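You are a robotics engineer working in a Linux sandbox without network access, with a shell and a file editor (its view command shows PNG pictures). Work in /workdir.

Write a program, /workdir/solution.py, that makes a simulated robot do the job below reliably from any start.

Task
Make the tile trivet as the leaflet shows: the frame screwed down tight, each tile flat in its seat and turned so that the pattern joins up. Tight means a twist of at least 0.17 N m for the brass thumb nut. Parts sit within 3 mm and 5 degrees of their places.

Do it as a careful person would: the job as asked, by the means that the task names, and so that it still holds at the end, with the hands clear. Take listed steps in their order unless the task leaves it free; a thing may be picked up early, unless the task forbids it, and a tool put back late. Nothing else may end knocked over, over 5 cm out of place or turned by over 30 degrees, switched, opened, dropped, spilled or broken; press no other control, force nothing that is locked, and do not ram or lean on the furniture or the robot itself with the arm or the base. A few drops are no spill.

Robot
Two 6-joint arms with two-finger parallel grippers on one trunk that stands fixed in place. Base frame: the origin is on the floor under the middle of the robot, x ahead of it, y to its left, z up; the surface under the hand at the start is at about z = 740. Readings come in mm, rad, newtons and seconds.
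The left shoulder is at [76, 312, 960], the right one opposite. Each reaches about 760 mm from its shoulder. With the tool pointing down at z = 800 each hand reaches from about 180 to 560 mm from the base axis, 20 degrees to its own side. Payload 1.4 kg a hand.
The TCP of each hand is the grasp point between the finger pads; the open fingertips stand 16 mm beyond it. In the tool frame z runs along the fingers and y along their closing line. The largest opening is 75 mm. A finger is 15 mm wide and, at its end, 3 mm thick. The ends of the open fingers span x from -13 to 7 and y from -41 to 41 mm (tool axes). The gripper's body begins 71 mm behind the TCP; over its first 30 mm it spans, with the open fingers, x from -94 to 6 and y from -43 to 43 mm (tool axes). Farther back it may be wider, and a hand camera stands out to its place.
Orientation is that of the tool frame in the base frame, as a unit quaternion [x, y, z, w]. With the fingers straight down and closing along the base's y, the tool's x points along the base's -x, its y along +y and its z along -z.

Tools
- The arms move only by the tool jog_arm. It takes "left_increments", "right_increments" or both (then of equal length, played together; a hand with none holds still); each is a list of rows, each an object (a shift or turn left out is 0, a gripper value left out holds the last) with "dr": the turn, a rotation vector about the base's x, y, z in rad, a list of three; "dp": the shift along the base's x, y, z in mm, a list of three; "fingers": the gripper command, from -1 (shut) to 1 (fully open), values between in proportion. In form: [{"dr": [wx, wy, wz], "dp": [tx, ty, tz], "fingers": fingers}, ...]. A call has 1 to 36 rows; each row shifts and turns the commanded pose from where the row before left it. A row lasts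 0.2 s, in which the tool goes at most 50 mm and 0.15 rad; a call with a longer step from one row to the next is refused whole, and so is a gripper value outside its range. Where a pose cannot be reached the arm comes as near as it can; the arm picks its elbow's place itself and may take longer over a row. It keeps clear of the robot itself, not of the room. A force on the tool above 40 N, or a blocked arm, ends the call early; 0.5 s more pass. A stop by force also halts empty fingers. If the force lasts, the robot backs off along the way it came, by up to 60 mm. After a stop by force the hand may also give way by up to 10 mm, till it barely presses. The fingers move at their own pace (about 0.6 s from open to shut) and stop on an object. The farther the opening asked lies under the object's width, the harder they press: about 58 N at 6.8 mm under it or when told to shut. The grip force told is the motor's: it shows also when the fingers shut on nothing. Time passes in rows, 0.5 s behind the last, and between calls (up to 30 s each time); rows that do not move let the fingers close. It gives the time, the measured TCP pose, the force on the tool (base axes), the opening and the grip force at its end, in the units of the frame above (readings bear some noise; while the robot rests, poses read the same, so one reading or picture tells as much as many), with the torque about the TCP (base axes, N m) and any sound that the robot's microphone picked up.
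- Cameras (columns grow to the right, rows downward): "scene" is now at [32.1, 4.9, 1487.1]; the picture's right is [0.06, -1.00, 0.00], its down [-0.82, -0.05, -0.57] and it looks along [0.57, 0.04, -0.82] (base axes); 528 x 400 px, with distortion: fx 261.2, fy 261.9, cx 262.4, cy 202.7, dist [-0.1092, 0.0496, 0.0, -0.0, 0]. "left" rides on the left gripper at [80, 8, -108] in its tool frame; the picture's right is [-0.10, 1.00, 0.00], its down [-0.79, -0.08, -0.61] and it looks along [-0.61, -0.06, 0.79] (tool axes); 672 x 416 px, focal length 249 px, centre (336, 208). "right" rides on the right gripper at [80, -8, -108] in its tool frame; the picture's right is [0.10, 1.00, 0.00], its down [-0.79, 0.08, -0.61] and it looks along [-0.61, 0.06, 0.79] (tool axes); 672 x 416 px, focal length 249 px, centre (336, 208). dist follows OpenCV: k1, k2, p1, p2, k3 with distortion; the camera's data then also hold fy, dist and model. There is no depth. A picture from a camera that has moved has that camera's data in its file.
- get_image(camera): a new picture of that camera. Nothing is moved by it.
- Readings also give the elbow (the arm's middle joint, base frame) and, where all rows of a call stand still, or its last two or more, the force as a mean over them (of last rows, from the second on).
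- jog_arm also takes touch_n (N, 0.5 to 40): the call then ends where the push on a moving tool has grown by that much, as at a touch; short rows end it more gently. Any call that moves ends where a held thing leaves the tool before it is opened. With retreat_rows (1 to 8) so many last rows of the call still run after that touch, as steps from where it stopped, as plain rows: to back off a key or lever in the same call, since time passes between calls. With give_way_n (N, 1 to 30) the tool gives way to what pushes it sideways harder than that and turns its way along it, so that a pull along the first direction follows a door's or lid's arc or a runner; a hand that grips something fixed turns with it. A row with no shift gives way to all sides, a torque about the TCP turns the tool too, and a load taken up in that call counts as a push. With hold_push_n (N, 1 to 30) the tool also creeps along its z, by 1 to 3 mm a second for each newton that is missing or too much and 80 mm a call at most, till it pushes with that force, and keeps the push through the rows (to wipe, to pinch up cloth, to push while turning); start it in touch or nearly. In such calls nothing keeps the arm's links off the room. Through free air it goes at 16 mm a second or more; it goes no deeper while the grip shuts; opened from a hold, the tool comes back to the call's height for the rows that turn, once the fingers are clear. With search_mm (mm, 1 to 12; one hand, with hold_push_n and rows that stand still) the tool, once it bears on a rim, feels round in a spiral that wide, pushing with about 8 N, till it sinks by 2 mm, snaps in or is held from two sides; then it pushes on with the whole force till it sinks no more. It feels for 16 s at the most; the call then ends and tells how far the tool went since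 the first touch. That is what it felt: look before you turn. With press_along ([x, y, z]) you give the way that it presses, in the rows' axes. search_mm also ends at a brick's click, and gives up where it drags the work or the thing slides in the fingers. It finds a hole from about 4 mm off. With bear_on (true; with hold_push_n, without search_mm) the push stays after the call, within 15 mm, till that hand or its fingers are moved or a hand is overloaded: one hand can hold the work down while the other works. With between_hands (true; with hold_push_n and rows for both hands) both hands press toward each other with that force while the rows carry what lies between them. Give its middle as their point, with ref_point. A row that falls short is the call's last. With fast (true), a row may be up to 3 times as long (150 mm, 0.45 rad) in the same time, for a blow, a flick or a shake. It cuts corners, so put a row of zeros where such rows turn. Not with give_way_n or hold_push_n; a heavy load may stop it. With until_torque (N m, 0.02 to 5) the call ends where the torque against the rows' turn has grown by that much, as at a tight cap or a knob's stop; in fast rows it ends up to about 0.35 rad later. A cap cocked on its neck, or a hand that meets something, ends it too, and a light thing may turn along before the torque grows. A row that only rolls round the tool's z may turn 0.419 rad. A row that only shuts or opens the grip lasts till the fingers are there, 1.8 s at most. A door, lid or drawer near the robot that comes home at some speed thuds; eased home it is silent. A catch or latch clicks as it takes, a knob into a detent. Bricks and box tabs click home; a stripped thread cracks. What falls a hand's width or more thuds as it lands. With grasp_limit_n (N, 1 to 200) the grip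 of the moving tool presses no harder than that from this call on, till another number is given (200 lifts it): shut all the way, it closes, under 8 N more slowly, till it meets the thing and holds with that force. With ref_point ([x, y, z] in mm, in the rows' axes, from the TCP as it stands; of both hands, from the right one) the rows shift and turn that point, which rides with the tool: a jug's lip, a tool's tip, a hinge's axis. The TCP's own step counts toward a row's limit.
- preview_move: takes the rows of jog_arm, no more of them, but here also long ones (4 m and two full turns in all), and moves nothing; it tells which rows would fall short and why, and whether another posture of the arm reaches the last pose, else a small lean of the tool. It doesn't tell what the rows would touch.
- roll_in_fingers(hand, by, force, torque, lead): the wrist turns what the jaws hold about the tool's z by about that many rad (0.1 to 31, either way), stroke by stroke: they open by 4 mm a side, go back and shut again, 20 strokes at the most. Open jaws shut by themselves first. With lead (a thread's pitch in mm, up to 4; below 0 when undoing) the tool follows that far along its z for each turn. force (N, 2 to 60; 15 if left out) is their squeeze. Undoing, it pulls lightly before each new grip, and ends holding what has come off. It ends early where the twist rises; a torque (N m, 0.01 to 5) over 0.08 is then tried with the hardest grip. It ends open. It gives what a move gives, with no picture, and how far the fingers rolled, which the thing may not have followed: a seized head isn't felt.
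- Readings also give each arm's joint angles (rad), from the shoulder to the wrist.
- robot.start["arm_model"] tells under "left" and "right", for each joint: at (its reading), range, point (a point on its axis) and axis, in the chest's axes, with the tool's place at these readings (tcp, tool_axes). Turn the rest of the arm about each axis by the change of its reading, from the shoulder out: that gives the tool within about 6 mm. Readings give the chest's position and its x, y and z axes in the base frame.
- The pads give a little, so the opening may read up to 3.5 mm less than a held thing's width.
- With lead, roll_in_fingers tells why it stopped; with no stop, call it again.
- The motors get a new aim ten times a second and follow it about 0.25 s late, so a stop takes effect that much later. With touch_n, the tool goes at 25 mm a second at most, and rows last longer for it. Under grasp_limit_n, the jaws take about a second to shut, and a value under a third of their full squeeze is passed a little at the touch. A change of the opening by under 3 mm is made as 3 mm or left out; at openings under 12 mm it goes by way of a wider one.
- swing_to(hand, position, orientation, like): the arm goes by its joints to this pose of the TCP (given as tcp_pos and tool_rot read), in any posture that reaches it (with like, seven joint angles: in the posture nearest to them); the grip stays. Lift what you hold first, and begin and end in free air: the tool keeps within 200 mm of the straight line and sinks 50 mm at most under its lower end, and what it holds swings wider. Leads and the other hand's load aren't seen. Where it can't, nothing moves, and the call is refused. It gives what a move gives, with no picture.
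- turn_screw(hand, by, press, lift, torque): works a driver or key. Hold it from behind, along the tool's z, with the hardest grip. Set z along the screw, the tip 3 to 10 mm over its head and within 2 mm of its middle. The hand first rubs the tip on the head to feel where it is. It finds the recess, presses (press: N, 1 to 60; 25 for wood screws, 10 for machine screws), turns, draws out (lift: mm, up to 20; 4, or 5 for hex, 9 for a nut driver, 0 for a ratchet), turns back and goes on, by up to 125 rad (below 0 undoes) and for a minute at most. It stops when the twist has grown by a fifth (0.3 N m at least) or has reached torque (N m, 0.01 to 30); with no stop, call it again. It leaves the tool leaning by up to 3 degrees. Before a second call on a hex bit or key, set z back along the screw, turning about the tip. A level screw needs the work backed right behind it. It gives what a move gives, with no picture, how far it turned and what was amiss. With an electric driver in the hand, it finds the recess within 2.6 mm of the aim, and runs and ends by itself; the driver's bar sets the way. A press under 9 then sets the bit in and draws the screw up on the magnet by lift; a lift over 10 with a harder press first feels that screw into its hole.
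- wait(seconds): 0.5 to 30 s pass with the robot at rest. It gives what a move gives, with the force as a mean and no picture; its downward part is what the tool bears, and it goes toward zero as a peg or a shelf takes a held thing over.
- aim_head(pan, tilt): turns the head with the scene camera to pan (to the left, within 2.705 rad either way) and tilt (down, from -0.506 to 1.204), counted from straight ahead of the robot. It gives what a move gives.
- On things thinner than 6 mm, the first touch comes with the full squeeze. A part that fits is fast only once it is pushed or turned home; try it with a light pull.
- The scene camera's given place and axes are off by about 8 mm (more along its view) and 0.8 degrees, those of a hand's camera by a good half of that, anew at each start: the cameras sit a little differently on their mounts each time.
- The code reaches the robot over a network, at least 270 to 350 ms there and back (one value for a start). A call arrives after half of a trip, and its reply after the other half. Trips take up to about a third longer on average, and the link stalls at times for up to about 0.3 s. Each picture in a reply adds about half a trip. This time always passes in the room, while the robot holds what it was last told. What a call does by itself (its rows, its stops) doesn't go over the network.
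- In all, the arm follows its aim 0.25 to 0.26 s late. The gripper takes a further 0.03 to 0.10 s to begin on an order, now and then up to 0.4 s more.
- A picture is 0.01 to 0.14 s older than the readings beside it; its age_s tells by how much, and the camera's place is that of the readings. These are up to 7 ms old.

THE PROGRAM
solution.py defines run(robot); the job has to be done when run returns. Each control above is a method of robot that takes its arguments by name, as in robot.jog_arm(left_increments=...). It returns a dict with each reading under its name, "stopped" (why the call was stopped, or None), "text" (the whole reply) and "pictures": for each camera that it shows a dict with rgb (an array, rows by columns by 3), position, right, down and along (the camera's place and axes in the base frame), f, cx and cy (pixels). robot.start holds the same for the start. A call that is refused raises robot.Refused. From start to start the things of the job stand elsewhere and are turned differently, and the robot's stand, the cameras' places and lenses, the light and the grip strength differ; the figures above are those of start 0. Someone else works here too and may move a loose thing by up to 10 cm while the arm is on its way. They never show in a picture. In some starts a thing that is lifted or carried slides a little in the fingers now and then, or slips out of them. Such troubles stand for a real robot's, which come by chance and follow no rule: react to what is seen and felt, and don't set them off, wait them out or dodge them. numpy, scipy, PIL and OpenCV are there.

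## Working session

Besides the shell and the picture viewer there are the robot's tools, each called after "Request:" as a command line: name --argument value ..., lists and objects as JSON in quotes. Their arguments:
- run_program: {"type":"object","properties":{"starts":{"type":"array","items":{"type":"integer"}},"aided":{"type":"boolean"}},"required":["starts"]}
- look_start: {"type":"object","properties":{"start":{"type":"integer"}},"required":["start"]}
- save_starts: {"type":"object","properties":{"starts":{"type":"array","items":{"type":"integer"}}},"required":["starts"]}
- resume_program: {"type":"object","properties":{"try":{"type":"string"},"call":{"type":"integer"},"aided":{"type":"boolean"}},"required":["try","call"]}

Start 0 reads:
time_s: 0.0
left_tcp_pos: [249.3, 478.6, 991.3]
left_tool_rot: [-0.008, 1.0, -0.003, -0.004]
left_contact_force: [0.0, -0.5, -0.5]
left_wrist_torque: [0.0, 0.01, -0.01]
left_opening: 75.0
left_finger_force: 0.0
left_joint angles: [-0.654, 0.094, 0.0, 1.684, 1.374, 1.573, -0.639]
left_elbow: [96.0, 326.9, 1222.9]
right_tcp_pos: [272.4, -439.8, 959.4]
right_tool_rot: [0.006, 1.0, 0.013, -0.015]
right_contact_force: [0.0, -0.3, 0.6]
right_wrist_torque: [-0.01, 0.03, 0.0]
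right_opening: 75.0
right_finger_force: 0.0
right_joint angles: [-0.504, 0.115, 0.0, 1.791, 1.274, 1.562, -0.492]
right_elbow: [104.1, -323.9, 1222.2]
chest position: [-0.1, -0.0, 960.0]
chest axes: [[1.0, 0.0, 0.0], [0.0, 1.0, 0.0], [0.0, 0.0, 1.0]]
head pan, tilt: [0.063, 0.958]
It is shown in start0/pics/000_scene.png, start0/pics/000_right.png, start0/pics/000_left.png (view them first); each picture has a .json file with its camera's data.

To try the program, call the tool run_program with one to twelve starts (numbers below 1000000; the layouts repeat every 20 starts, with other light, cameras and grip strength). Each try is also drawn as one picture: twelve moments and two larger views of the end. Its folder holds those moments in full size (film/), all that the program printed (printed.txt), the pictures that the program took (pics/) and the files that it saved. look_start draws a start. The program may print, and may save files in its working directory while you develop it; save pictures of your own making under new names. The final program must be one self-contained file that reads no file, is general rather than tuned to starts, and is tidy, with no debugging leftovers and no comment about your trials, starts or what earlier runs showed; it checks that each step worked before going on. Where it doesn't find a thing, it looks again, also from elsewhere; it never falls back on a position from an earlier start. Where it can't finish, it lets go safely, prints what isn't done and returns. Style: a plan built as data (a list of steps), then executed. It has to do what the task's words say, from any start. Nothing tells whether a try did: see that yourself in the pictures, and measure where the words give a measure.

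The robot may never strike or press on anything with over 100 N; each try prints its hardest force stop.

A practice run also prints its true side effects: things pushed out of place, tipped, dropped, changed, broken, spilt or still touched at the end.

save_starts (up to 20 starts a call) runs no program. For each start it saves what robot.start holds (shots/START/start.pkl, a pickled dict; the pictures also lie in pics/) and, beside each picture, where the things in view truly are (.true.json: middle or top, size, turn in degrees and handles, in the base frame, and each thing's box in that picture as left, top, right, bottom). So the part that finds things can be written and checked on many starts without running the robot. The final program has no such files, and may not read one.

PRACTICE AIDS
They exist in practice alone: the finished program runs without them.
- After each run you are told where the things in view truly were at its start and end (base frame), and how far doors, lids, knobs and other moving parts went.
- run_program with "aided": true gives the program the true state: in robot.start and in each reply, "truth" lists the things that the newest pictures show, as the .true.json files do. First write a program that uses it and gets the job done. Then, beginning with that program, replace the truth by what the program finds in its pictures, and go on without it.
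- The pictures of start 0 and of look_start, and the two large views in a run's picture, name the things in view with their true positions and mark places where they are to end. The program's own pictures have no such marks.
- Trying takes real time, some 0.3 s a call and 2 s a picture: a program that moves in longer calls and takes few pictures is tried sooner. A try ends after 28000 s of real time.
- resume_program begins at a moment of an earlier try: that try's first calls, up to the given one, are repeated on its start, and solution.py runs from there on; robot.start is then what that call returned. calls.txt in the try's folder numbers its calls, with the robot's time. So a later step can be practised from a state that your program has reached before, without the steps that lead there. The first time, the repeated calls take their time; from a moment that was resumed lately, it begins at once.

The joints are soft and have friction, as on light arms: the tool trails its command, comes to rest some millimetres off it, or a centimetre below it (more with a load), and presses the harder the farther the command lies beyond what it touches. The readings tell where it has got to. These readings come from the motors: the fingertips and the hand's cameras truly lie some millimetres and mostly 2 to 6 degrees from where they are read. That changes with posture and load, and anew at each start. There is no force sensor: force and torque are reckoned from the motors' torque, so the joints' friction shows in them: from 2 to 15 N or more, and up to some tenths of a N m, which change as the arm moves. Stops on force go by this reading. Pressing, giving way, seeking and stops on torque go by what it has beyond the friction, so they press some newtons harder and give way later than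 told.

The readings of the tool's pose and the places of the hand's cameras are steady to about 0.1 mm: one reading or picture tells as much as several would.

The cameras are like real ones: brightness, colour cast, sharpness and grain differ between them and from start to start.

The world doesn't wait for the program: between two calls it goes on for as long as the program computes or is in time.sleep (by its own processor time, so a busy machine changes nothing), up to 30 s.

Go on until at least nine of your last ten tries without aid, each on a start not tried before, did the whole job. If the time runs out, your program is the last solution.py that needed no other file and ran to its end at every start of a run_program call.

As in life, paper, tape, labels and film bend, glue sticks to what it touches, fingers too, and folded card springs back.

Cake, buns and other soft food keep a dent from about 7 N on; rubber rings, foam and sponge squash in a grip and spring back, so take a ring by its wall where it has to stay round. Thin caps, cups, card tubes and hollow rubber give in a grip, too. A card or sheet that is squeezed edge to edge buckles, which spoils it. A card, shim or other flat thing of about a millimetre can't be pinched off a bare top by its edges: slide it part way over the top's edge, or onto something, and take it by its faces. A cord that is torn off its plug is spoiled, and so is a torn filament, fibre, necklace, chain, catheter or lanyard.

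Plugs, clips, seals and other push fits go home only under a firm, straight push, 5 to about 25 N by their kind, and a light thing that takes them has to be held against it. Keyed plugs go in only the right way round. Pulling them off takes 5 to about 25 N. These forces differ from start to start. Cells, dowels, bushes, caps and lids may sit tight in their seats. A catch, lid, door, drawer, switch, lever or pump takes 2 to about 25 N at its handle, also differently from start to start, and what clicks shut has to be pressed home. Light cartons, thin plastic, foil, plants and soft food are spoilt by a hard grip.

```bash
cd /workdir; ls -laR . | head -50; cat start0/pics/*.json; nproc; free -g; python3 -V
```

```text
.:
total 16
drwxr-xr-x  4 agent agent 4096 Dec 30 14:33 .
drwxr-xr-x 22 root  root  4096 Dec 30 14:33 ..
drwxr-xr-x  2 agent agent 4096 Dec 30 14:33 pics
drwxr-xr-x  3 agent agent 4096 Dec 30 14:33 start0

./pics:
total 8
drwxr-xr-x 2 agent agent 4096 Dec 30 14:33 .
drwxr-xr-x 4 agent agent 4096 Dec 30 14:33 ..

./start0:
total 12
drwxr-xr-x 3 agent agent 4096 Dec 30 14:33 .
drwxr-xr-x 4 agent agent 4096 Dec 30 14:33 ..
drwxr-xr-x 2 agent agent 4096 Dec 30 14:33 pics

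./start0/pics:
total 992
drwxr-xr-x 2 agent agent   4096 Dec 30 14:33 .
drwxr-xr-x 3 agent agent   4096 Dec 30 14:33 ..
-rw-r--r-- 1 agent agent    198 Jan  1  1970 000_left.json
-rw-r--r-- 1 agent agent 338696 Jan  1  1970 000_left.png
-rw-r--r-- 1 agent agent    196 Jan  1  1970 000_right.json
-rw-r--r-- 1 agent agent 348410 Jan  1  1970 000_right.png
-rw-r--r-- 1 agent agent    264 Jan  1  1970 000_scene.json
-rw-r--r-- 1 agent agent 302397 Jan  1  1970 000_scene.png
{"position": [170.6, 486.1, 1099.5], "right": [0.0835, 0.9965, -0.0063], "down": [0.7942, -0.0626, 0.6045], "along": [0.6019, -0.0555, -0.7967], "f": 249.4, "cx": 336.0, "cy": 208.0, "age_s": 0.124}{"position": [196.4, -450.0, 1069.2], "right": [-0.0835, 0.9961, 0.0283], "down": [0.8066, 0.0508, 0.5889], "along": [0.5852, 0.072, -0.8077], "f": 249.4, "cx": 336.0, "cy": 208.0, "age_s": 0.118}{"position": [32.1, 4.9, 1487.1], "right": [0.0632, -0.998, 0.0], "down": [-0.8169, -0.0517, -0.5744], "along": [0.5733, 0.0363, -0.8185], "f": 261.2, "cx": 262.4, "cy": 202.7, "fy": 261.9, "dist": [-0.1092, 0.0496, 0.0, -0.0, 0], "model": "radial", "age_s": 0.12}2
               total        used        free      shared  buff/cache   available
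Mem:               3           0           3           0           0           3
Swap:              0           0           0
Python 3.13.15
```

View /workdir/start0/pics/000_scene.png

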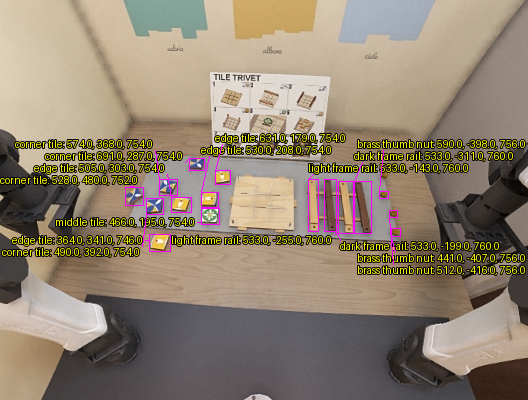

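View /workdir/start0/pics/000_right.png

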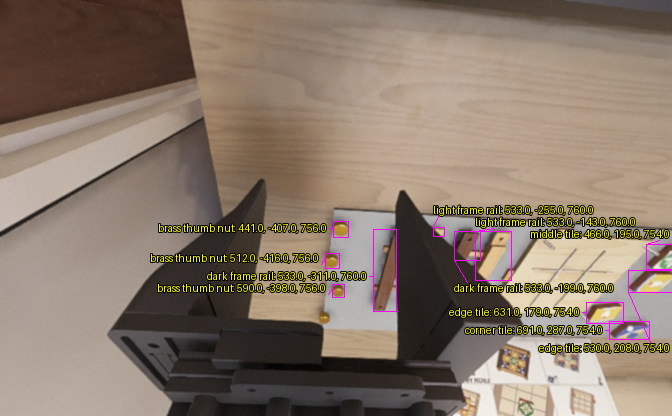

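View /workdir/start0/pics/000_left.png

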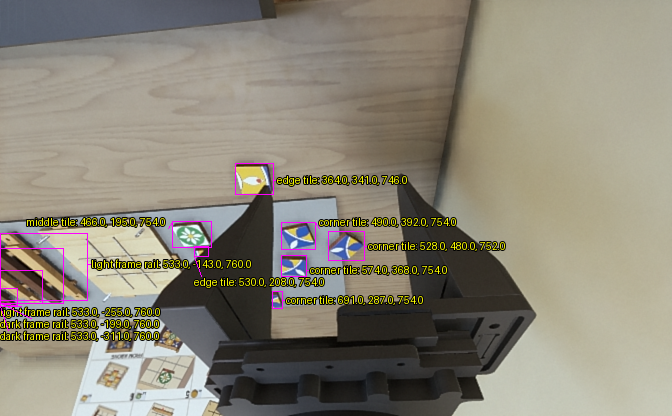

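Request:
save_starts --starts '[0,1,2,3,4,5,6,7,8,9,10,11,12,13,14,15,16,17,18,19]'

```text
shots/0: start.pkl, pics/000_scene.true.json, pics/000_right.true.json, pics/000_left.true.json
shots/1: start.pkl, pics/000_scene.true.json, pics/000_right.true.json, pics/000_left.true.json
shots/2: start.pkl, pics/000_scene.true.json, pics/000_right.true.json, pics/000_left.true.json
shots/3: start.pkl, pics/000_scene.true.json, pics/000_right.true.json, pics/000_left.true.json
shots/4: start.pkl, pics/000_scene.true.json, pics/000_right.true.json, pics/000_left.true.json
shots/5: start.pkl, pics/000_scene.true.json, pics/000_right.true.json, pics/000_left.true.json
shots/6: start.pkl, pics/000_scene.true.json, pics/000_right.true.json, pics/000_left.true.json
shots/7: start.pkl, pics/000_scene.true.json, pics/000_right.true.json, pics/000_left.true.json
shots/8: start.pkl, pics/000_scene.true.json, pics/000_right.true.json, pics/000_left.true.json
shots/9: start.pkl, pics/000_scene.true.json, pics/000_right.true.json, pics/000_left.true.json
shots/10: start.pkl, pics/000_scene.true.json, pics/000_right.true.json, pics/000_left.true.json
shots/11: start.pkl, pics/000_scene.true.json, pics/000_right.true.json, pics/000_left.true.json
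shots/12: start.pkl, pics/000_scene.true.json, pics/000_right.true.json, pics/000_left.true.json
shots/13: start.pkl, pics/000_scene.true.json, pics/000_right.true.json, pics/000_left.true.json
shots/14: start.pkl, pics/000_scene.true.json, pics/000_right.true.json, pics/000_left.true.json
shots/15: start.pkl, pics/000_scene.true.json, pics/000_right.true.json, pics/000_left.true.json
shots/16: start.pkl, pics/000_scene.true.json, pics/000_right.true.json, pics/000_left.true.json
shots/17: start.pkl, pics/000_scene.true.json, pics/000_right.true.json, pics/000_left.true.json
shots/18: start.pkl, pics/000_scene.true.json, pics/000_right.true.json, pics/000_left.true.json
shots/19: start.pkl, pics/000_scene.true.json, pics/000_right.true.json, pics/000_left.true.json
```

Request:
look_start --start 1

```text
time_s: 0.0
left_tcp_pos: [313.6, 110.3, 963.7]
left_tool_rot: [0.01, 1.0, -0.011, 0.002]
left_contact_force: [-0.5, 0.0, -0.5]
left_wrist_torque: [-0.02, 0.0, 0.04]
left_opening: 75.0
left_finger_force: 0.1
left_joint angles: [0.562, 0.295, 0.0, 1.548, 1.281, 1.553, 0.543]
left_elbow: [142.1, 248.0, 1212.9]
right_tcp_pos: [253.0, -474.1, 960.2]
right_tool_rot: [0.007, 1.0, 0.0, -0.006]
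right_contact_force: [0.8, 0.5, -0.2]
right_wrist_torque: [0.02, 0.03, 0.03]
right_opening: 75.0
right_finger_force: 0.1
right_joint angles: [-0.632, 0.098, 0.0, 1.803, 1.25, 1.578, -0.618]
right_elbow: [96.8, -327.1, 1223.1]
chest position: [0.0, -0.1, 960.1]
chest axes: [[1.0, -0.0004, 0.0], [0.0004, 1.0, 0.0], [0.0, 0.0, 1.0]]
head pan, tilt: [-0.159, 0.97]
pictures: runs/002_start1/pics/000_scene.png, runs/002_start1/pics/000_right.png, runs/002_start1/pics/000_left.png
```

```bash
cd /workdir; cat shots/0/pics/000_scene.true.json; echo; python3 -c "
import pickle
d=pickle.load(open('shots/0/start.pkl','rb'))
for k,v in d.items():
    if k=='pictures':
        for c,p in v.items(): print(c,{a:(b if a!='rgb' else b.shape) for a,b in p.items()})
    else: print(k,repr(v))
"; pip list 2>/dev/null
```

```text
{"time_s": 0.0, "things": [{"name": "light frame rail", "centre": [533.0, -143.0, 760.0], "size": [206.0, 24.0, 11.0], "yaw": 0.0, "tilt": 0, "foot_top_z": [755.0, 766.0], "box": [308, 179, 318, 231]}, {"name": "light frame rail", "centre": [533.0, -255.0, 760.0], "size": [206.0, 24.0, 11.0], "yaw": 0.0, "tilt": 0, "foot_top_z": [755.0, 766.0], "box": [338, 181, 353, 233]}, {"name": "dark frame rail", "centre": [533.0, -199.0, 760.0], "size": [206.0, 24.0, 11.0], "yaw": 0.0, "tilt": 0, "foot_top_z": [755.0, 766.0], "box": [324, 179, 336, 231]}, {"name": "dark frame rail", "centre": [533.0, -311.0, 760.0], "size": [206.0, 24.0, 11.0], "yaw": 0.0, "tilt": 0, "foot_top_z": [755.0, 766.0], "box": [354, 181, 371, 233]}, {"name": "middle tile", "centre": [466.0, 195.0, 754.0], "size": [50.0, 50.0, 12.0], "yaw": 91.0, "tilt": 0, "foot_top_z": [748.0, 760.0], "box": [201, 208, 219, 224]}, {"name": "edge tile", "centre": [364.0, 341.0, 746.0], "size": [50.0, 50.0, 12.0], "yaw":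 -4.0, "tilt": 0, "foot_top_z": [740.0, 752.0], "box": [149, 234, 170, 251]}, {"name": "edge tile", "centre": [505.0, 303.0, 754.0], "size": [50.0, 50.0, 12.0], "yaw": -94.0, "tilt": 0, "foot_top_z": [748.0, 760.0], "box": [171, 197, 191, 212]}, {"name": "edge tile", "centre": [530.0, 208.0, 754.0], "size": [50.0, 50.0, 12.0], "yaw": -178.0, "tilt": 0, "foot_top_z": [748.0, 760.0], "box": [201, 192, 218, 207]}, {"name": "edge tile", "centre": [631.0, 179.0, 754.0], "size": [50.0, 50.0, 12.0], "yaw": -75.0, "tilt": 0, "foot_top_z": [748.0, 760.0], "box": [215, 170, 230, 184]}, {"name": "corner tile", "centre": [528.0, 480.0, 752.0], "size": [50.0, 50.0, 12.0], "yaw": -139.0, "tilt": 11, "foot_top_z": [740.0, 765.0], "box": [125, 187, 143, 205]}, {"name": "corner tile", "centre": [490.0, 392.0, 754.0], "size": [50.0, 50.0, 12.0], "yaw": -80.0, "tilt": 0, "foot_top_z": [748.0, 760.0], "box": [146, 198, 163, 214]}, {"name": "corner tile", "centre": [691.0, 287.0, 754.0], "size": [50.0, 50.0, 12.0], "yaw": 180.0, "tilt": 0, "foot_top_z": [748.0, 760.0], "box": [189, 158, 204, 170]}, {"name": "corner tile", "centre": [574.0, 368.0, 754.0], "size": [50.0, 50.0, 12.0], "yaw": -9.0, "tilt": 0, "foot_top_z": [748.0, 760.0], "box": [159, 179, 177, 195]}, {"name": "brass thumb nut", "centre": [441.0, -407.0, 756.0], "size": [24.0, 23.0, 16.0], "yaw": -55.0, "tilt": 0, "foot_top_z": [748.0, 764.0], "box": [391, 228, 400, 236]}, {"name": "brass thumb nut", "centre": [512.0, -416.0, 756.0], "size": [24.0, 23.0, 16.0], "yaw": 60.0, "tilt": 0, "foot_top_z": [748.0, 764.0], "box": [389, 210, 397, 217]}, {"name": "brass thumb nut", "centre": [590.0, -398.0, 756.0], "size": [24.0, 23.0, 16.0], "yaw": 38.0, "tilt": 0, "foot_top_z": [748.0, 764.0], "box": [379, 191, 388, 198]}]}
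stopped None
text 'time_s: 0.0\nleft_tcp_pos: [249.3, 478.6, 991.3]\nleft_tool_rot: [-0.008, 1.0, -0.003, -0.004]\nleft_contact_force: [0.0, -0.5, -0.5]\nleft_wrist_torque: [0.0, 0.01, -0.01]\nleft_opening: 75.0\nleft_finger_force: 0.0\nleft_joint angles: [-0.654, 0.094, 0.0, 1.684, 1.374, 1.573, -0.639]\nleft_elbow: [96.0, 326.9, 1222.9]\nright_tcp_pos: [272.4, -439.8, 959.4]\nright_tool_rot: [0.006, 1.0, 0.013, -0.015]\nright_contact_force: [0.0, -0.3, 0.6]\nright_wrist_torque: [-0.01, 0.03, 0.0]\nright_opening: 75.0\nright_finger_force: 0.0\nright_joint angles: [-0.504, 0.115, 0.0, 1.791, 1.274, 1.562, -0.492]\nright_elbow: [104.1, -323.9, 1222.2]\nchest position: [-0.1, -0.0, 960.0]\nchest axes: [[1.0, 0.0, 0.0], [0.0, 1.0, 0.0], [0.0, 0.0, 1.0]]\nhead pan, tilt: [0.063, 0.958]'
time_s 0.0
left_tcp_pos [249.3, 478.6, 991.3]
left_tool_rot [-0.008, 1.0, -0.003, -0.004]
left_contact_force [0.0, -0.5, -0.5]
left_wrist_torque [0.0, 0.01, -0.01]
left_opening 75.0
left_finger_force 0.0
left_joint angles [-0.654, 0.094, 0.0, 1.684, 1.374, 1.573, -0.639]
left_elbow [96.0, 326.9, 1222.9]
right_tcp_pos [272.4, -439.8, 959.4]
right_tool_rot [0.006, 1.0, 0.013, -0.015]
right_contact_force [0.0, -0.3, 0.6]
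right_wrist_torque [-0.01, 0.03, 0.0]
right_opening 75.0
right_finger_force 0.0
right_joint angles [-0.504, 0.115, 0.0, 1.791, 1.274, 1.562, -0.492]
right_elbow [104.1, -323.9, 1222.2]
chest position [-0.1, -0.0, 960.0]
chest axes [[1.0, 0.0, 0.0], [0.0, 1.0, 0.0], [0.0, 0.0, 1.0]]
head pan, tilt [0.063, 0.958]
scene {'position': array([  32.1,    4.9, 1487.1]), 'right': array([ 0.0632, -0.998 ,  0.    ]), 'down': array([-0.8169, -0.0517, -0.5744]), 'along': array([ 0.5733,  0.0363, -0.8185]), 'f': 261.2, 'cx': 262.4, 'cy': 202.7, 'fy': 261.9, 'dist': array([-0.1092,  0.0496,  0.    , -0.    ,  0.    ]), 'model': 'radial', 'age_s': 0.12, 'rgb': (400, 528, 3)}
right {'position': array([ 196.4, -450. , 1069.2]), 'right': array([-0.0835,  0.9961,  0.0283]), 'down': array([0.8066, 0.0508, 0.5889]), 'along': array([ 0.5852,  0.072 , -0.8077]), 'f': 249.4, 'cx': 336.0, 'cy': 208.0, 'age_s': 0.118, 'rgb': (416, 672, 3)}
left {'position': array([ 170.6,  486.1, 1099.5]), 'right': array([ 0.0835,  0.9965, -0.0063]), 'down': array([ 0.7942, -0.0626,  0.6045]), 'along': array([ 0.6019, -0.0555, -0.7967]), 'f': 249.4, 'cx': 336.0, 'cy': 208.0, 'age_s': 0.124, 'rgb': (416, 672, 3)}
arm_model {'left': {'at': [-0.65415, 0.09425, 0.00017, 1.68337, 1.3741, 1.57184, -0.63879], 'range': [[-2.58309, 3.01942], [-1.53589, 2.05949], [0.0, 0.0], [0.03491, 3.05433], [-1.53589, 1.53589], [0.03491, 3.10669], [-2.05949, 2.05949]], 'point': [[60.0, 300.0, -40.9], [75.9, 312.2, 0.0], [75.9, 312.2, 0.0], [95.6, 327.3, 262.8], [295.6, 480.7, 271.2], [326.4, 504.3, 196.8], [294.7, 480.0, 161.9]], 'axis': [[0.0, 0.0, -1.0], [-0.6085, 0.7935, 0.0], [0.0, 0.0, 0.0], [-0.6085, 0.7935, 0.0], [-0.6085, 0.7935, 0.0], [0.7935, 0.6085, -0.0102], [0.0087, 0.0054, 0.9999]], 'slides': [False, False, False, False, False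, False, False], 'tcp': [249.6, 478.7, 31.3], 'tool_axes': [[-0.9998, -0.0154, 0.0088], [-0.0155, 0.9999, -0.0053], [-0.0087, -0.0054, -0.9999]]}, 'right': {'at': [-0.5051, 0.11554, 0.0, 1.79071, 1.27339, 1.56242, -0.49271], 'range': [[-2.58309, 3.01942], [-1.53589, 2.05949], [0.0, 0.0], [0.03491, 3.05433], [-1.53589, 1.53589], [0.03491, 3.10669], [-2.05949, 2.05949]], 'point': [[60.0, -300.0, -40.9], [77.5, -309.7, 0.0], [77.5, -309.7, 0.0], [104.2, -324.4, 262.2], [323.9, -445.9, 238.2], [356.0, -463.6, 162.8], [320.4, -443.6, 129.0]], 'axis': [[0.0, 0.0, 1.0], [0.4838, 0.8752, 0.0], [0.0, 0.0, 0.0], [0.4838, 0.8752, 0.0], [0.4838, 0.8752, 0.0], [-0.8745, 0.4835, 0.038], [-0.0293, 0.0257, -0.9992]], 'slides': [False, False, False, False, False, False, False], 'tcp': [272.6, -439.7, -0.6], 'tool_axes': [[-0.9995, 0.0122, 0.0296], [0.0129, 0.9996, 0.0253], [-0.0293, 0.0257, -0.9992]]}}
```

View /workdir/runs/002_start1/pics/000_scene.png

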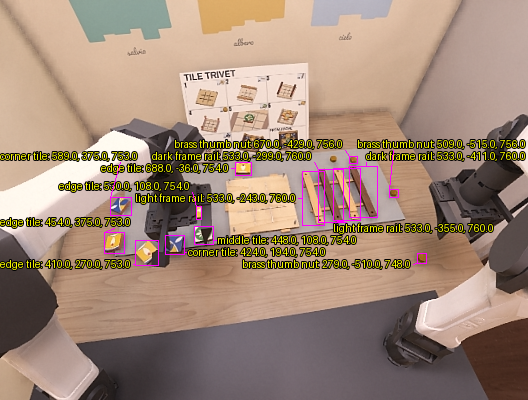

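View /workdir/v/a.png

```text
The path /workdir/v/a.png does not exist. Please provide a valid path.
```

View /workdir/v/m0.png

```text
The path /workdir/v/m0.png does not exist. Please provide a valid path.
```

View /workdir/v/m1.png

```text
The path /workdir/v/m1.png does not exist. Please provide a valid path.
```

```bash
cd /workdir; sed -i "s/d\['scene'\]/d['pictures']['scene']/" mont.py; python3 mont.py; python3 -c "
import numpy,scipy,cv2,PIL;print(numpy.__version__,scipy.__version__,cv2.__version__,PIL.__version__)
import importlib
for m in ['matplotlib','sklearn','torch','skimage','numba']:
    try: importlib.import_module(m);print(m,'ok')
    except Exception as e: print(m,e)
"
```

```text
2.3.5 1.16.1 4.12.0 12.3.0
matplotlib No module named 'matplotlib'
sklearn No module named 'sklearn'
torch No module named 'torch'
skimage No module named 'skimage'
numba No module named 'numba'
```

View /workdir/v/a.png

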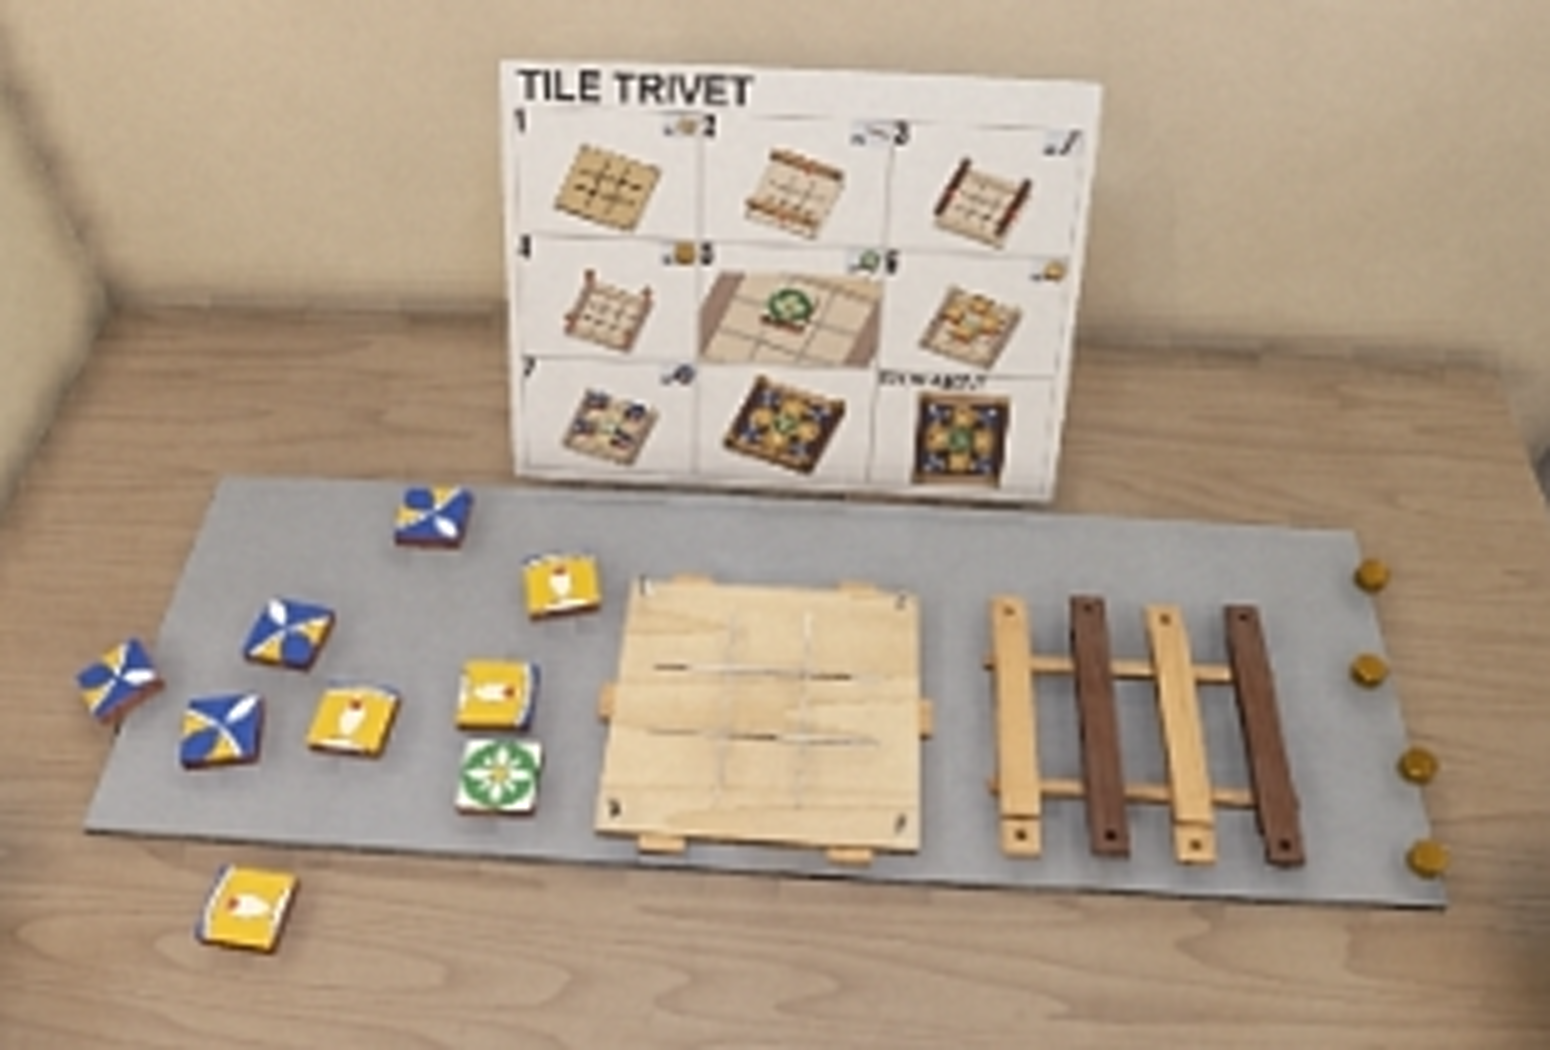

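View /workdir/v/m0.png

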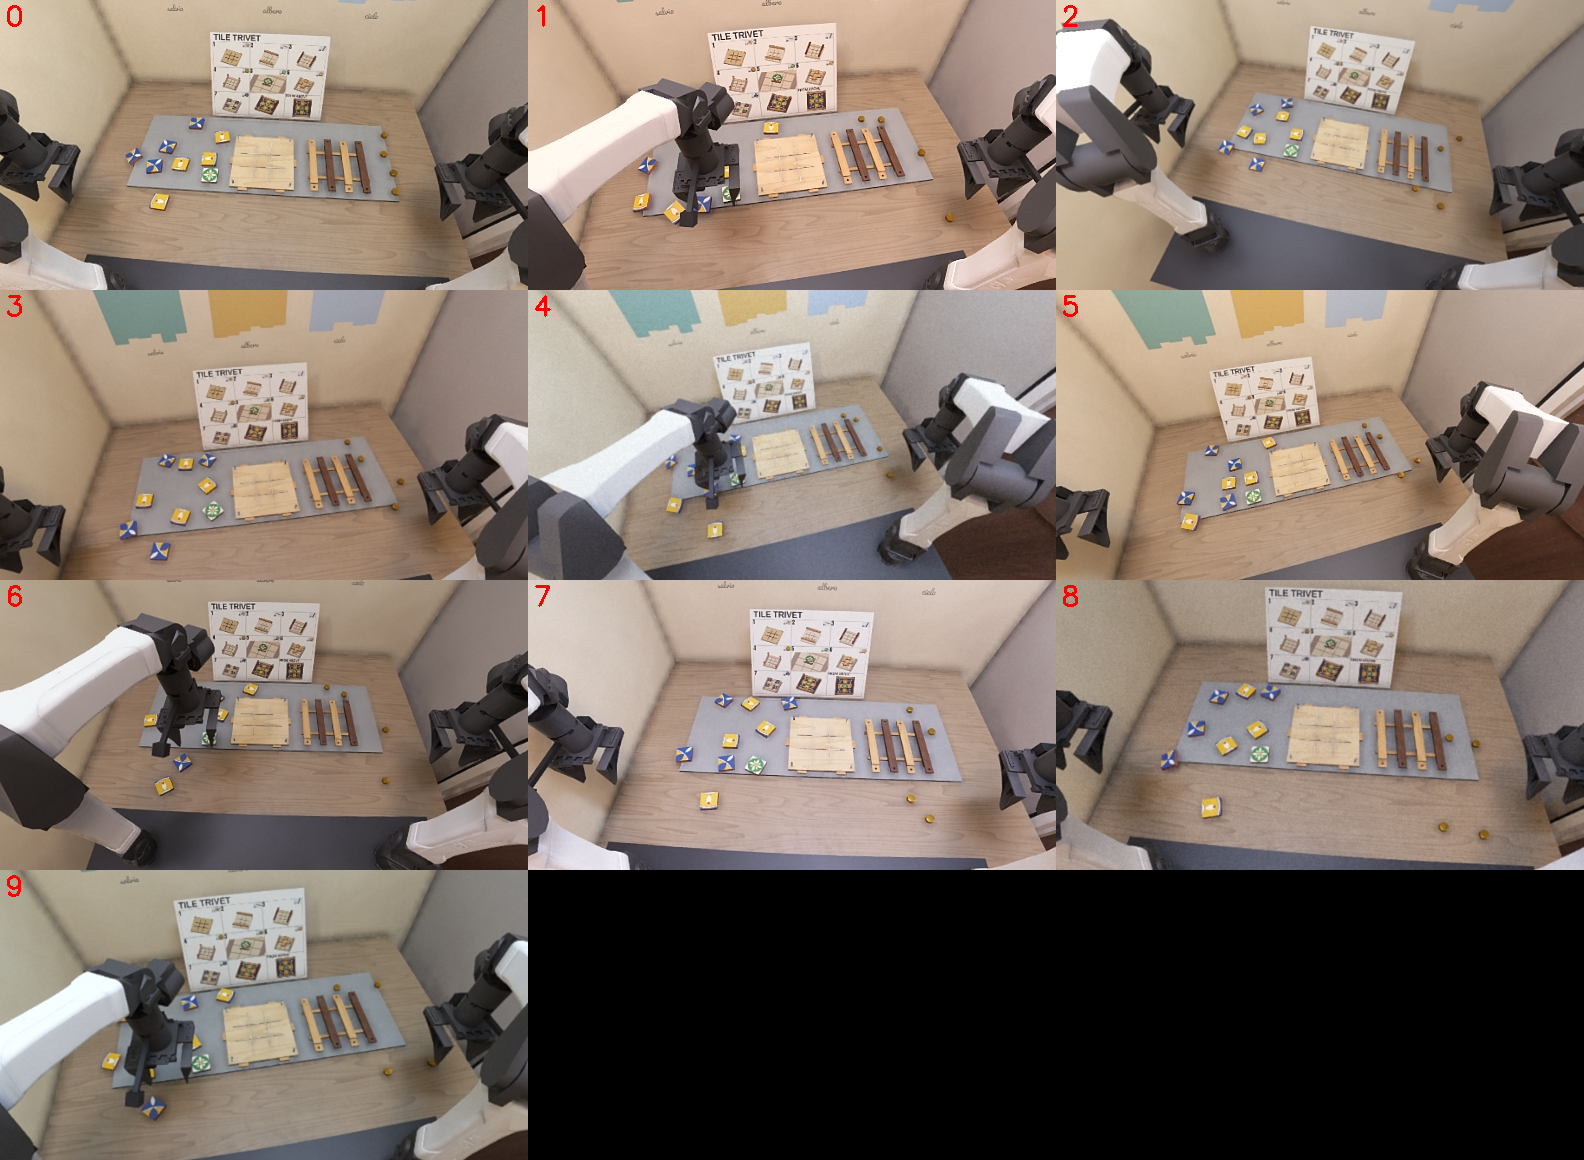

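View /workdir/v/m1.png

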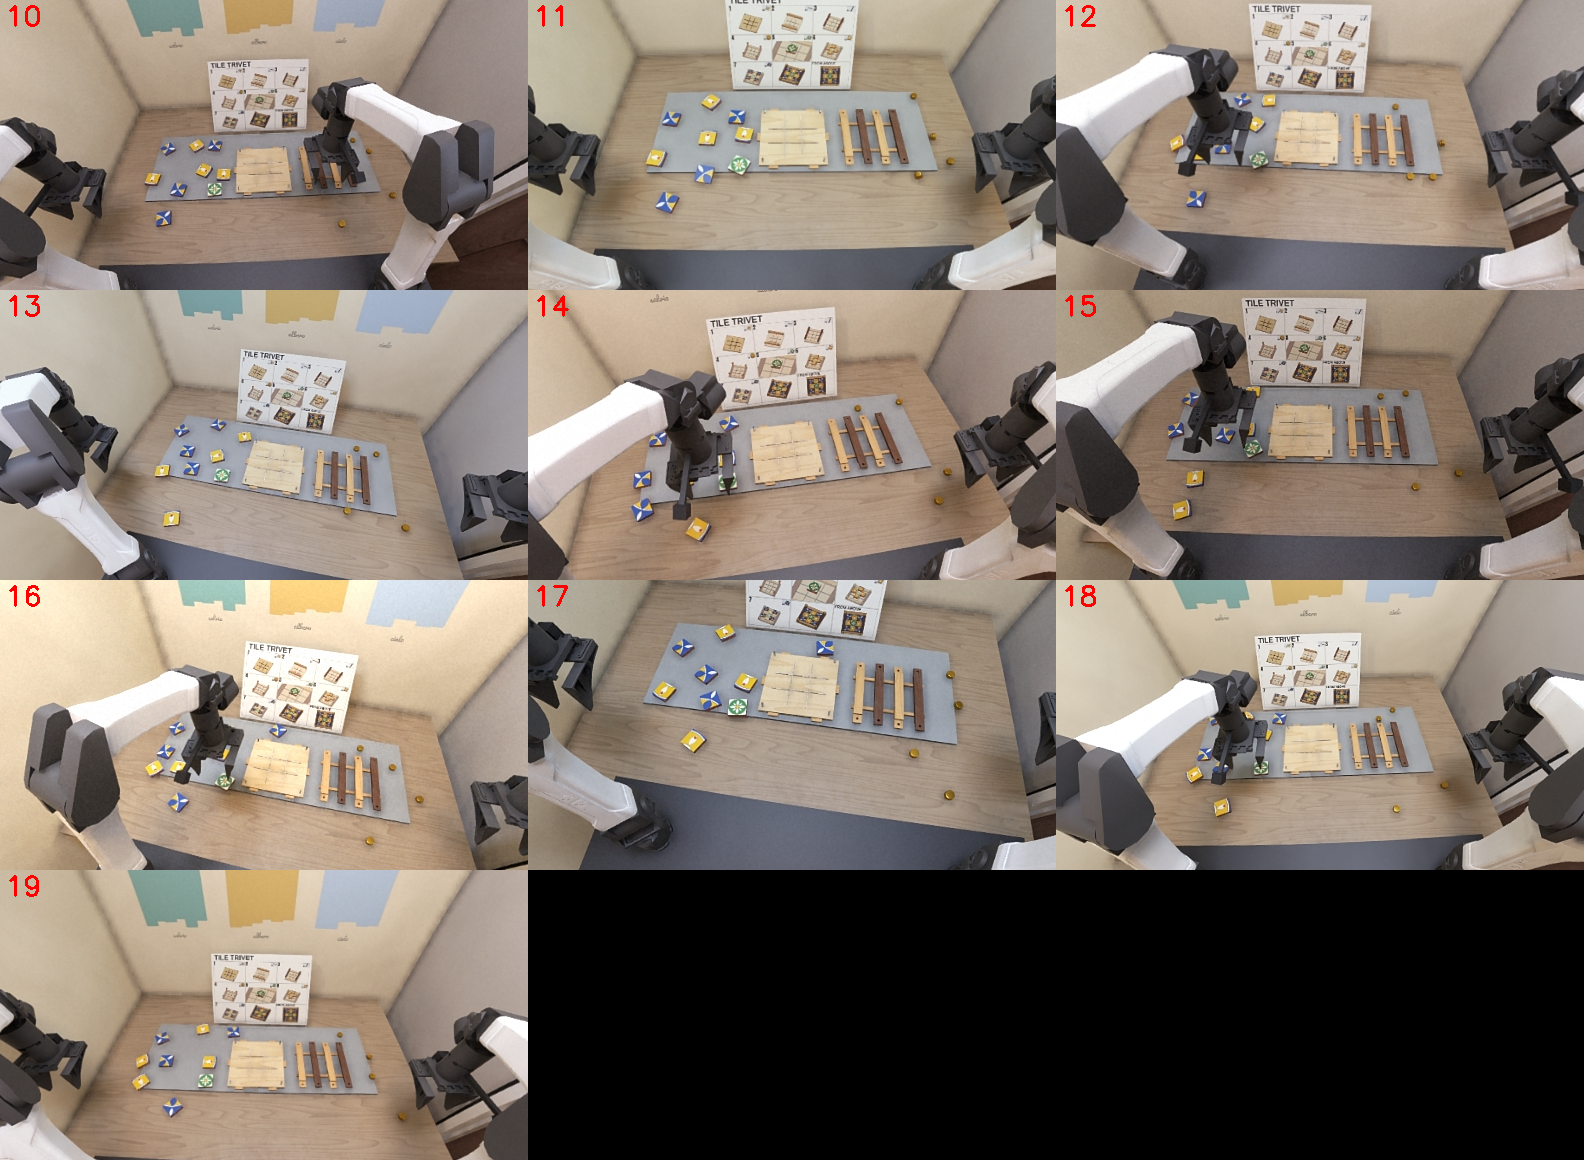

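```bash
cd /workdir; cat > tr.py <<'E'
import json,glob
for s in range(20):
    th={}
    for f in glob.glob(f'shots/{s}/pics/*.true.json'):
        for t in json.load(open(f))['things']:
            th[(t['name'],tuple(t['centre']))]=t
    out=[]
    for k,t in sorted(th.items()):
        n=k[0]
        c=t['centre']
        ab={'light frame rail':'L','dark frame rail':'D','middle tile':'M','edge tile':'E','corner tile':'C','brass thumb nut':'N'}.get(n,n)
        out.append(f"{ab}{c[0]:.0f},{c[1]:.0f},{c[2]-700:.0f}"+(f"/{t['yaw']:.0f}" if ab in 'LM' else '')+(f"T{t['tilt']}" if t['tilt'] else ''))
    print(s,' '.join(out))
E
python3 tr.py
```

```text
0 N441,-407,56 N512,-416,56 N590,-398,56 C490,392,54 C528,480,52T11 C574,368,54 C691,287,54 D533,-311,60 D533,-199,60 E364,341,46 E505,303,54 E530,208,54 E631,179,54 L533,-255,60/0 L533,-143,60/0 M466,195,54/91
1 N279,-510,48 N509,-515,56 N670,-429,56 C424,194,54 C528,258,54 C589,375,53T12 C651,220,54 D533,-411,60 D533,-299,60 E410,270,53T13 E454,375,53T16 E530,108,54 E688,-36,54 L533,-355,60/0 L533,-243,60/0 M448,108,54/-86
2 N349,-371,48 N399,-279,48 N597,-380,56 C365,322,46 C408,470,53T17 C624,423,54 C690,299,54 D533,-311,60 D533,-199,60 E476,351,54 E494,425,54 E530,208,54 E612,294,54 L533,-255,60/0 L533,-143,60/0 M448,208,54/-86
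3 N402,-499,49T10 N495,-566,48 N701,-434,56 C355,260,46 C431,365,54 C683,118,54 C701,271,54 D533,-411,60 D533,-299,60 E458,203,54 E532,329,54 E569,116,54 E673,197,54 L533,-355,60/0 L533,-243,60/0 M467,99,54/-53
4 N328,-480,48 N451,-493,56 N668,-410,56 C424,213,54 C530,280,54 C594,380,52T12 C642,104,54 D533,-411,60 D533,-299,60 E272,204,46 E392,350,51T9 E572,87,54 E612,194,54 L533,-355,60/0 L533,-243,60/0 M448,108,54/-86
5 N400,-458,48 N446,-561,48 N685,-419,56 C450,199,54 C503,353,54 C612,169,54 C711,262,54 D533,-411,60 D533,-299,60 E406,330,53T12 E530,108,54 E530,194,54 E692,19,54 L533,-355,60/0 L533,-243,60/0 M448,108,54/-86
6 N305,-403,48 N510,-451,48 N673,-312,56 C355,291,46 C530,380,54 C540,290,54 C637,208,54 D533,-311,60 D533,-199,60 E269,336,46 E523,447,54 E554,182,54 E688,72,54 L533,-255,60/0 L533,-143,60/0 M448,208,54/-86
7 N289,-382,48 N349,-340,48 N595,-461,56 C444,221,54 C469,364,54 C702,36,54 C708,278,54 D533,-411,60 D533,-299,60 E320,252,46 E527,220,54 E582,111,54 E695,178,54 L533,-355,60/0 L533,-243,60/0 M439,128,54/-114
8 N256,-399,48 N271,-296,48 N544,-351,56 C412,474,53T17 C526,425,54 C658,387,54 C687,216,54 D533,-311,60 D533,-199,60 E282,310,46 E472,314,54 E536,231,54 E688,301,54 L533,-255,60/0 L533,-143,60/0 M448,208,54/-86
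9 N334,-424,48 N339,-570,48 N668,-371,56 C335,245,46 C525,264,54 C670,356,54 C686,137,54 D533,-411,60 D533,-299,60 E444,271,54 E499,380,52T11 E522,137,54 E698,14,54 L533,-355,60/0 L533,-243,60/0 M448,108,54/-86
10 N294,-285,48 N392,-507,48 N606,-483,48 C343,332,46 C452,295,54 C656,377,54 C664,174,54 D533,-361,60 D533,-249,60 E503,407,54 E513,127,54 E536,206,54 E666,253,54 L533,-305,60/0 L533,-193,60/0 M448,158,54/-86
11 N395,-400,51T82 N443,-518,48 N535,-484,51T82 C317,335,46 C404,238,52T13 C607,377,54 C612,158,54 D533,-361,60 D533,-249,60 E457,394,54 E530,244,54 E540,129,54 E677,252,54 L533,-305,60/0 L533,-193,60/0 M431,136,54/153
12 N399,-260,48 N401,-333,48 N679,-238,56 C289,404,46 C477,359,54 C690,337,54 C702,462,54 D533,-261,60 D533,-149,60 E448,430,54 E488,530,52T11 E574,263,54 E689,235,54 L533,-205,60/0 L533,-93,60/0 M432,228,54/118
13 N373,-391,48 N399,-197,48 N662,-317,56 C454,380,54 C530,430,54 C631,501,54 C694,353,54 D533,-261,60 D533,-149,60 E257,377,46 E423,489,54 E530,303,54 E650,223,54 L533,-205,60/0 L533,-93,60/0 M448,258,54/-86
14 N297,-489,48 N384,-559,48 N672,-350,56 C394,354,51T9 C493,367,54 C640,335,54 C670,99,54 D533,-411,60 D533,-299,60 E317,193,46 E468,242,54 E530,108,54 E624,216,54 L533,-355,60/0 L533,-243,60/0 M448,108,54/-86
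15 N334,-281,48 N382,-429,48 N687,-208,56 C505,332,54 C525,514,54 C667,499,54 C681,383,54 D533,-261,60 D533,-149,60 E248,415,46 E348,399,46 E530,258,54 E702,267,54 L533,-205,60/0 L533,-93,60/0 M455,230,54/-148
16 N332,-240,48 N505,-412,48 N612,-329,56 C329,362,46 C504,490,54 C623,500,54 C698,103,54 D533,-261,60 D533,-149,60 E425,496,54 E451,411,54 E538,287,54 E648,279,54 L533,-205,60/0 L533,-93,60/0 M432,236,54/-17
17 N267,-337,48 N367,-249,48 N536,-380,49T10 C442,317,54 C530,356,54 C621,460,54 C680,19,54 D533,-261,60 D533,-149,60 E317,332,46 E453,463,54 E515,232,54 E699,341,54 L533,-205,60/0 L533,-93,60/0 M430,235,54/9
18 N281,-250,48 N355,-438,48 N708,-326,56 C454,357,54 C516,436,54 C681,157,54 C694,433,54 D533,-311,60 D533,-199,60 E307,328,46 E428,456,54 E601,212,54 E695,299,54 L533,-255,60/0 L533,-143,60/0 M448,208,54/-86
19 N327,-478,48 N479,-413,56 N575,-430,49T10 C348,308,46 C530,380,54 C644,433,54 C687,131,54 D533,-311,60 D533,-199,60 E435,451,54 E527,476,53T12 E530,208,54 E701,267,54 L533,-255,60/0 L533,-143,60/0 M448,208,54/-86
```

```bash
cd /workdir; cat > kin0.py <<'E'
import pickle,numpy as np,cv2
from scipy.spatial.transform import Rotation as Rot
np.set_printoptions(precision=2,suppress=True,linewidth=150)
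def fk(m,q):
    R=np.eye(3);t=np.zeros(3)
    for a,p,q0,qq in zip(m['axis'],m['point'],m['at'],q):
        a=np.array(a);p=np.array(p)
        if not a.any(): continue
        r=Rot.from_rotvec(a/np.linalg.norm(a)*(qq-q0)).as_matrix()
        t=t+R@(p-r@p);R=R@r
    return R@np.array(m['tcp'])+t+[0,0,960],R@np.array(m['tool_axes']).T
if __name__=='__main__':
  for s in [0,1,5,12]:
    d=pickle.load(open(f'shots/{s}/start.pkl','rb'))
    for h in ['left','right']:
        m=d['arm_model'][h]
        p,R=fk(m,[0,0,0,np.pi/2,np.pi/2,np.pi/2,0]);print(s,h,p,R.ravel())
        p,R=fk(m,[0,np.pi/2,0,0.24,np.pi/2-.0,np.pi/2,0]);print(s,h,p,R.ravel())
  for s,px in [(0,[(636,578),(916,590),(918,850),(596,830)])]:
    c=pickle.load(open(f'shots/{s}/start.pkl','rb'))['pictures']['scene']
    K=np.array([[c['f'],0,c['cx']],[0,c['fy'],c['cy']],[0,0,1]])
    for u,v in px+[(220,478),(1355,530),(1445,903),(85,828),(515,472),(1052,500)]:
        n=cv2.undistortPoints(np.array([[[u/5+110-.4,v/5+60-.4]]]),K,c['dist'])[0,0]
        r=c['right']*n[0]+c['down']*n[1]+c['along']
        print(c['position']+r*(755-c['position'][2])/r[2])
E
python3 kin0.py
```

```text
0 left [ 280.97  300.07 1043.65] [-1. -0. -0. -0.  1. -0.  0. -0. -1.]
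0 left [496.34 300.08 737.11] [-0.97 -0.   -0.24 -0.    1.   -0.    0.24 -0.   -0.97]
0 right [ 281.01 -299.97 1043.67] [-1. -0. -0.  0.  1. -0.  0. -0. -1.]
0 right [ 496.31 -299.95  737.06] [-0.97 -0.   -0.24  0.    1.   -0.    0.24 -0.   -0.97]
1 left [ 281.01  300.02 1043.71] [-1.  0. -0.  0.  1. -0.  0. -0. -1.]
1 left [496.38 300.   737.17] [-0.97  0.   -0.24  0.    1.   -0.    0.24 -0.   -0.97]
1 right [ 280.99 -300.07 1043.66] [-1.  0. -0.  0.  1. -0.  0. -0. -1.]
1 right [ 496.32 -300.08  737.1 ] [-0.97  0.   -0.24  0.    1.   -0.    0.24 -0.   -0.97]
5 left [ 281.    300.02 1043.69] [-1.  0. -0.  0.  1. -0.  0.  0. -1.]
5 left [496.3  300.02 737.  ] [-0.97  0.   -0.24  0.    1.   -0.    0.24 -0.   -0.97]
5 right [ 280.94 -299.95 1043.7 ] [-1.  0. -0.  0.  1.  0.  0.  0. -1.]
5 right [ 496.36 -299.96  737.19] [-0.97  0.   -0.24  0.    1.    0.    0.24  0.   -0.97]
12 left [ 281.02  300.02 1043.7 ] [-1. -0.  0. -0.  1. -0. -0. -0. -1.]
12 left [496.43 300.03 737.16] [-0.97 -0.   -0.24 -0.    1.   -0.    0.24 -0.   -0.97]
12 right [ 281.02 -300.02 1043.7 ] [-1. -0.  0. -0.  1. -0. -0. -0. -1.]
12 right [ 496.41 -300.01  737.05] [-0.97 -0.   -0.24 -0.    1.   -0.    0.24  0.   -0.97]
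[662.8  139.89 755.  ]
[664.3 -67.2 755. ]
[446.38 -67.69 755.  ]
[447.95 140.13 755.  ]
[749.51 488.74 755.  ]
[ 750.05 -411.77  755.  ]
[ 426.65 -406.31  755.  ]
[425.68 481.12 755.  ]
[767.65 249.72 755.  ]
[ 763.88 -174.28  755.  ]
```

```bash
cd /workdir; cat > kin.py <<'E'
import numpy as np
from scipy.spatial.transform import Rotation as Rot
SIDE={'left':1.0,'right':-1.0}
L1,L2,BEND,L3,L4,OFF=264.0,np.hypot(245,60),np.arctan2(60,245),70.7,169.65,44.0
def Rz(a): c,s=np.cos(a),np.sin(a); return np.array([[c,-s,0],[s,c,0],[0,0,1.]])
def Ry(a): c,s=np.cos(a),np.sin(a); return np.array([[c,0,s],[0,1.,0],[-s,0,c]])
def Rx(a): c,s=np.cos(a),np.sin(a); return np.array([[1.,0,0],[0,c,-s],[0,s,c]])
DOWN=np.diag([-1.,1,-1])
def ik(hand,p,R):
    w5=np.asarray(p)-OFF*R[:,0]-L4*R[:,2]-[60,300*SIDE[hand],960]
    az=np.arctan2(w5[1],w5[0]); Rl=Rz(-az)@R; z=Rl[:,2]
    side=np.arcsin(np.clip(z[1],-1,1)); lean=np.arctan2(z[0],-z[2])
    M=(Ry(-lean)@Rx(side)@DOWN).T@Rl
    roll=np.arctan2(M[1,0],M[0,0])
    r=np.hypot(w5[0],w5[1])-20-L3*np.sin(lean); h=w5[2]+L3*np.cos(lean)
    d=np.hypot(r,h)
    c=np.clip((d*d-L1*L1-L2*L2)/(2*L1*L2),-1,1); e=np.arccos(c)
    q1=np.arctan2(r,h)-np.arctan2(L2*np.sin(e),L1+L2*np.cos(e))
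    q3=e+BEND; q4=np.pi-lean-q1-q3
    s=SIDE[hand]
    return np.array([-s*az,q1,0,q3,q4,np.pi/2+s*side,s*roll]),L1+L2-d
E
cat > t.py <<'E'
from kin0 import *; from kin import *
d=pickle.load(open('shots/0/start.pkl','rb'))
for h in ['left','right']:
    m=d['arm_model'][h]
    for q in [[.3,.5,0,1.2,.9,1.2,.7],[-.3,1.0,0,.7,.3,2.2,-1.7]]:
        p,R=fk(m,q); print(h,q,ik(h,p,R)[0].round(4).tolist())
E
python3 t.py
```

```text
left [0.3, 0.5, 0, 1.2, 0.9, 1.2, 0.7] [0.297, 0.5003, 0.0, 1.2004, 0.9004, 1.1985, -0.6973]
left [-0.3, 1.0, 0, 0.7, 0.3, 2.2, -1.7] [-0.2964, 1.005, 0.0, 0.6912, 0.3049, 2.2032, 1.6981]
right [0.3, 0.5, 0, 1.2, 0.9, 1.2, 0.7] [0.2973, 0.5006, 0.0, 1.1999, 0.9005, 1.1986, -0.6976]
right [-0.3, 1.0, 0, 0.7, 0.3, 2.2, -1.7] [-0.2963, 1.0042, 0.0, 0.693, 0.304, 2.2033, 1.6979]
```

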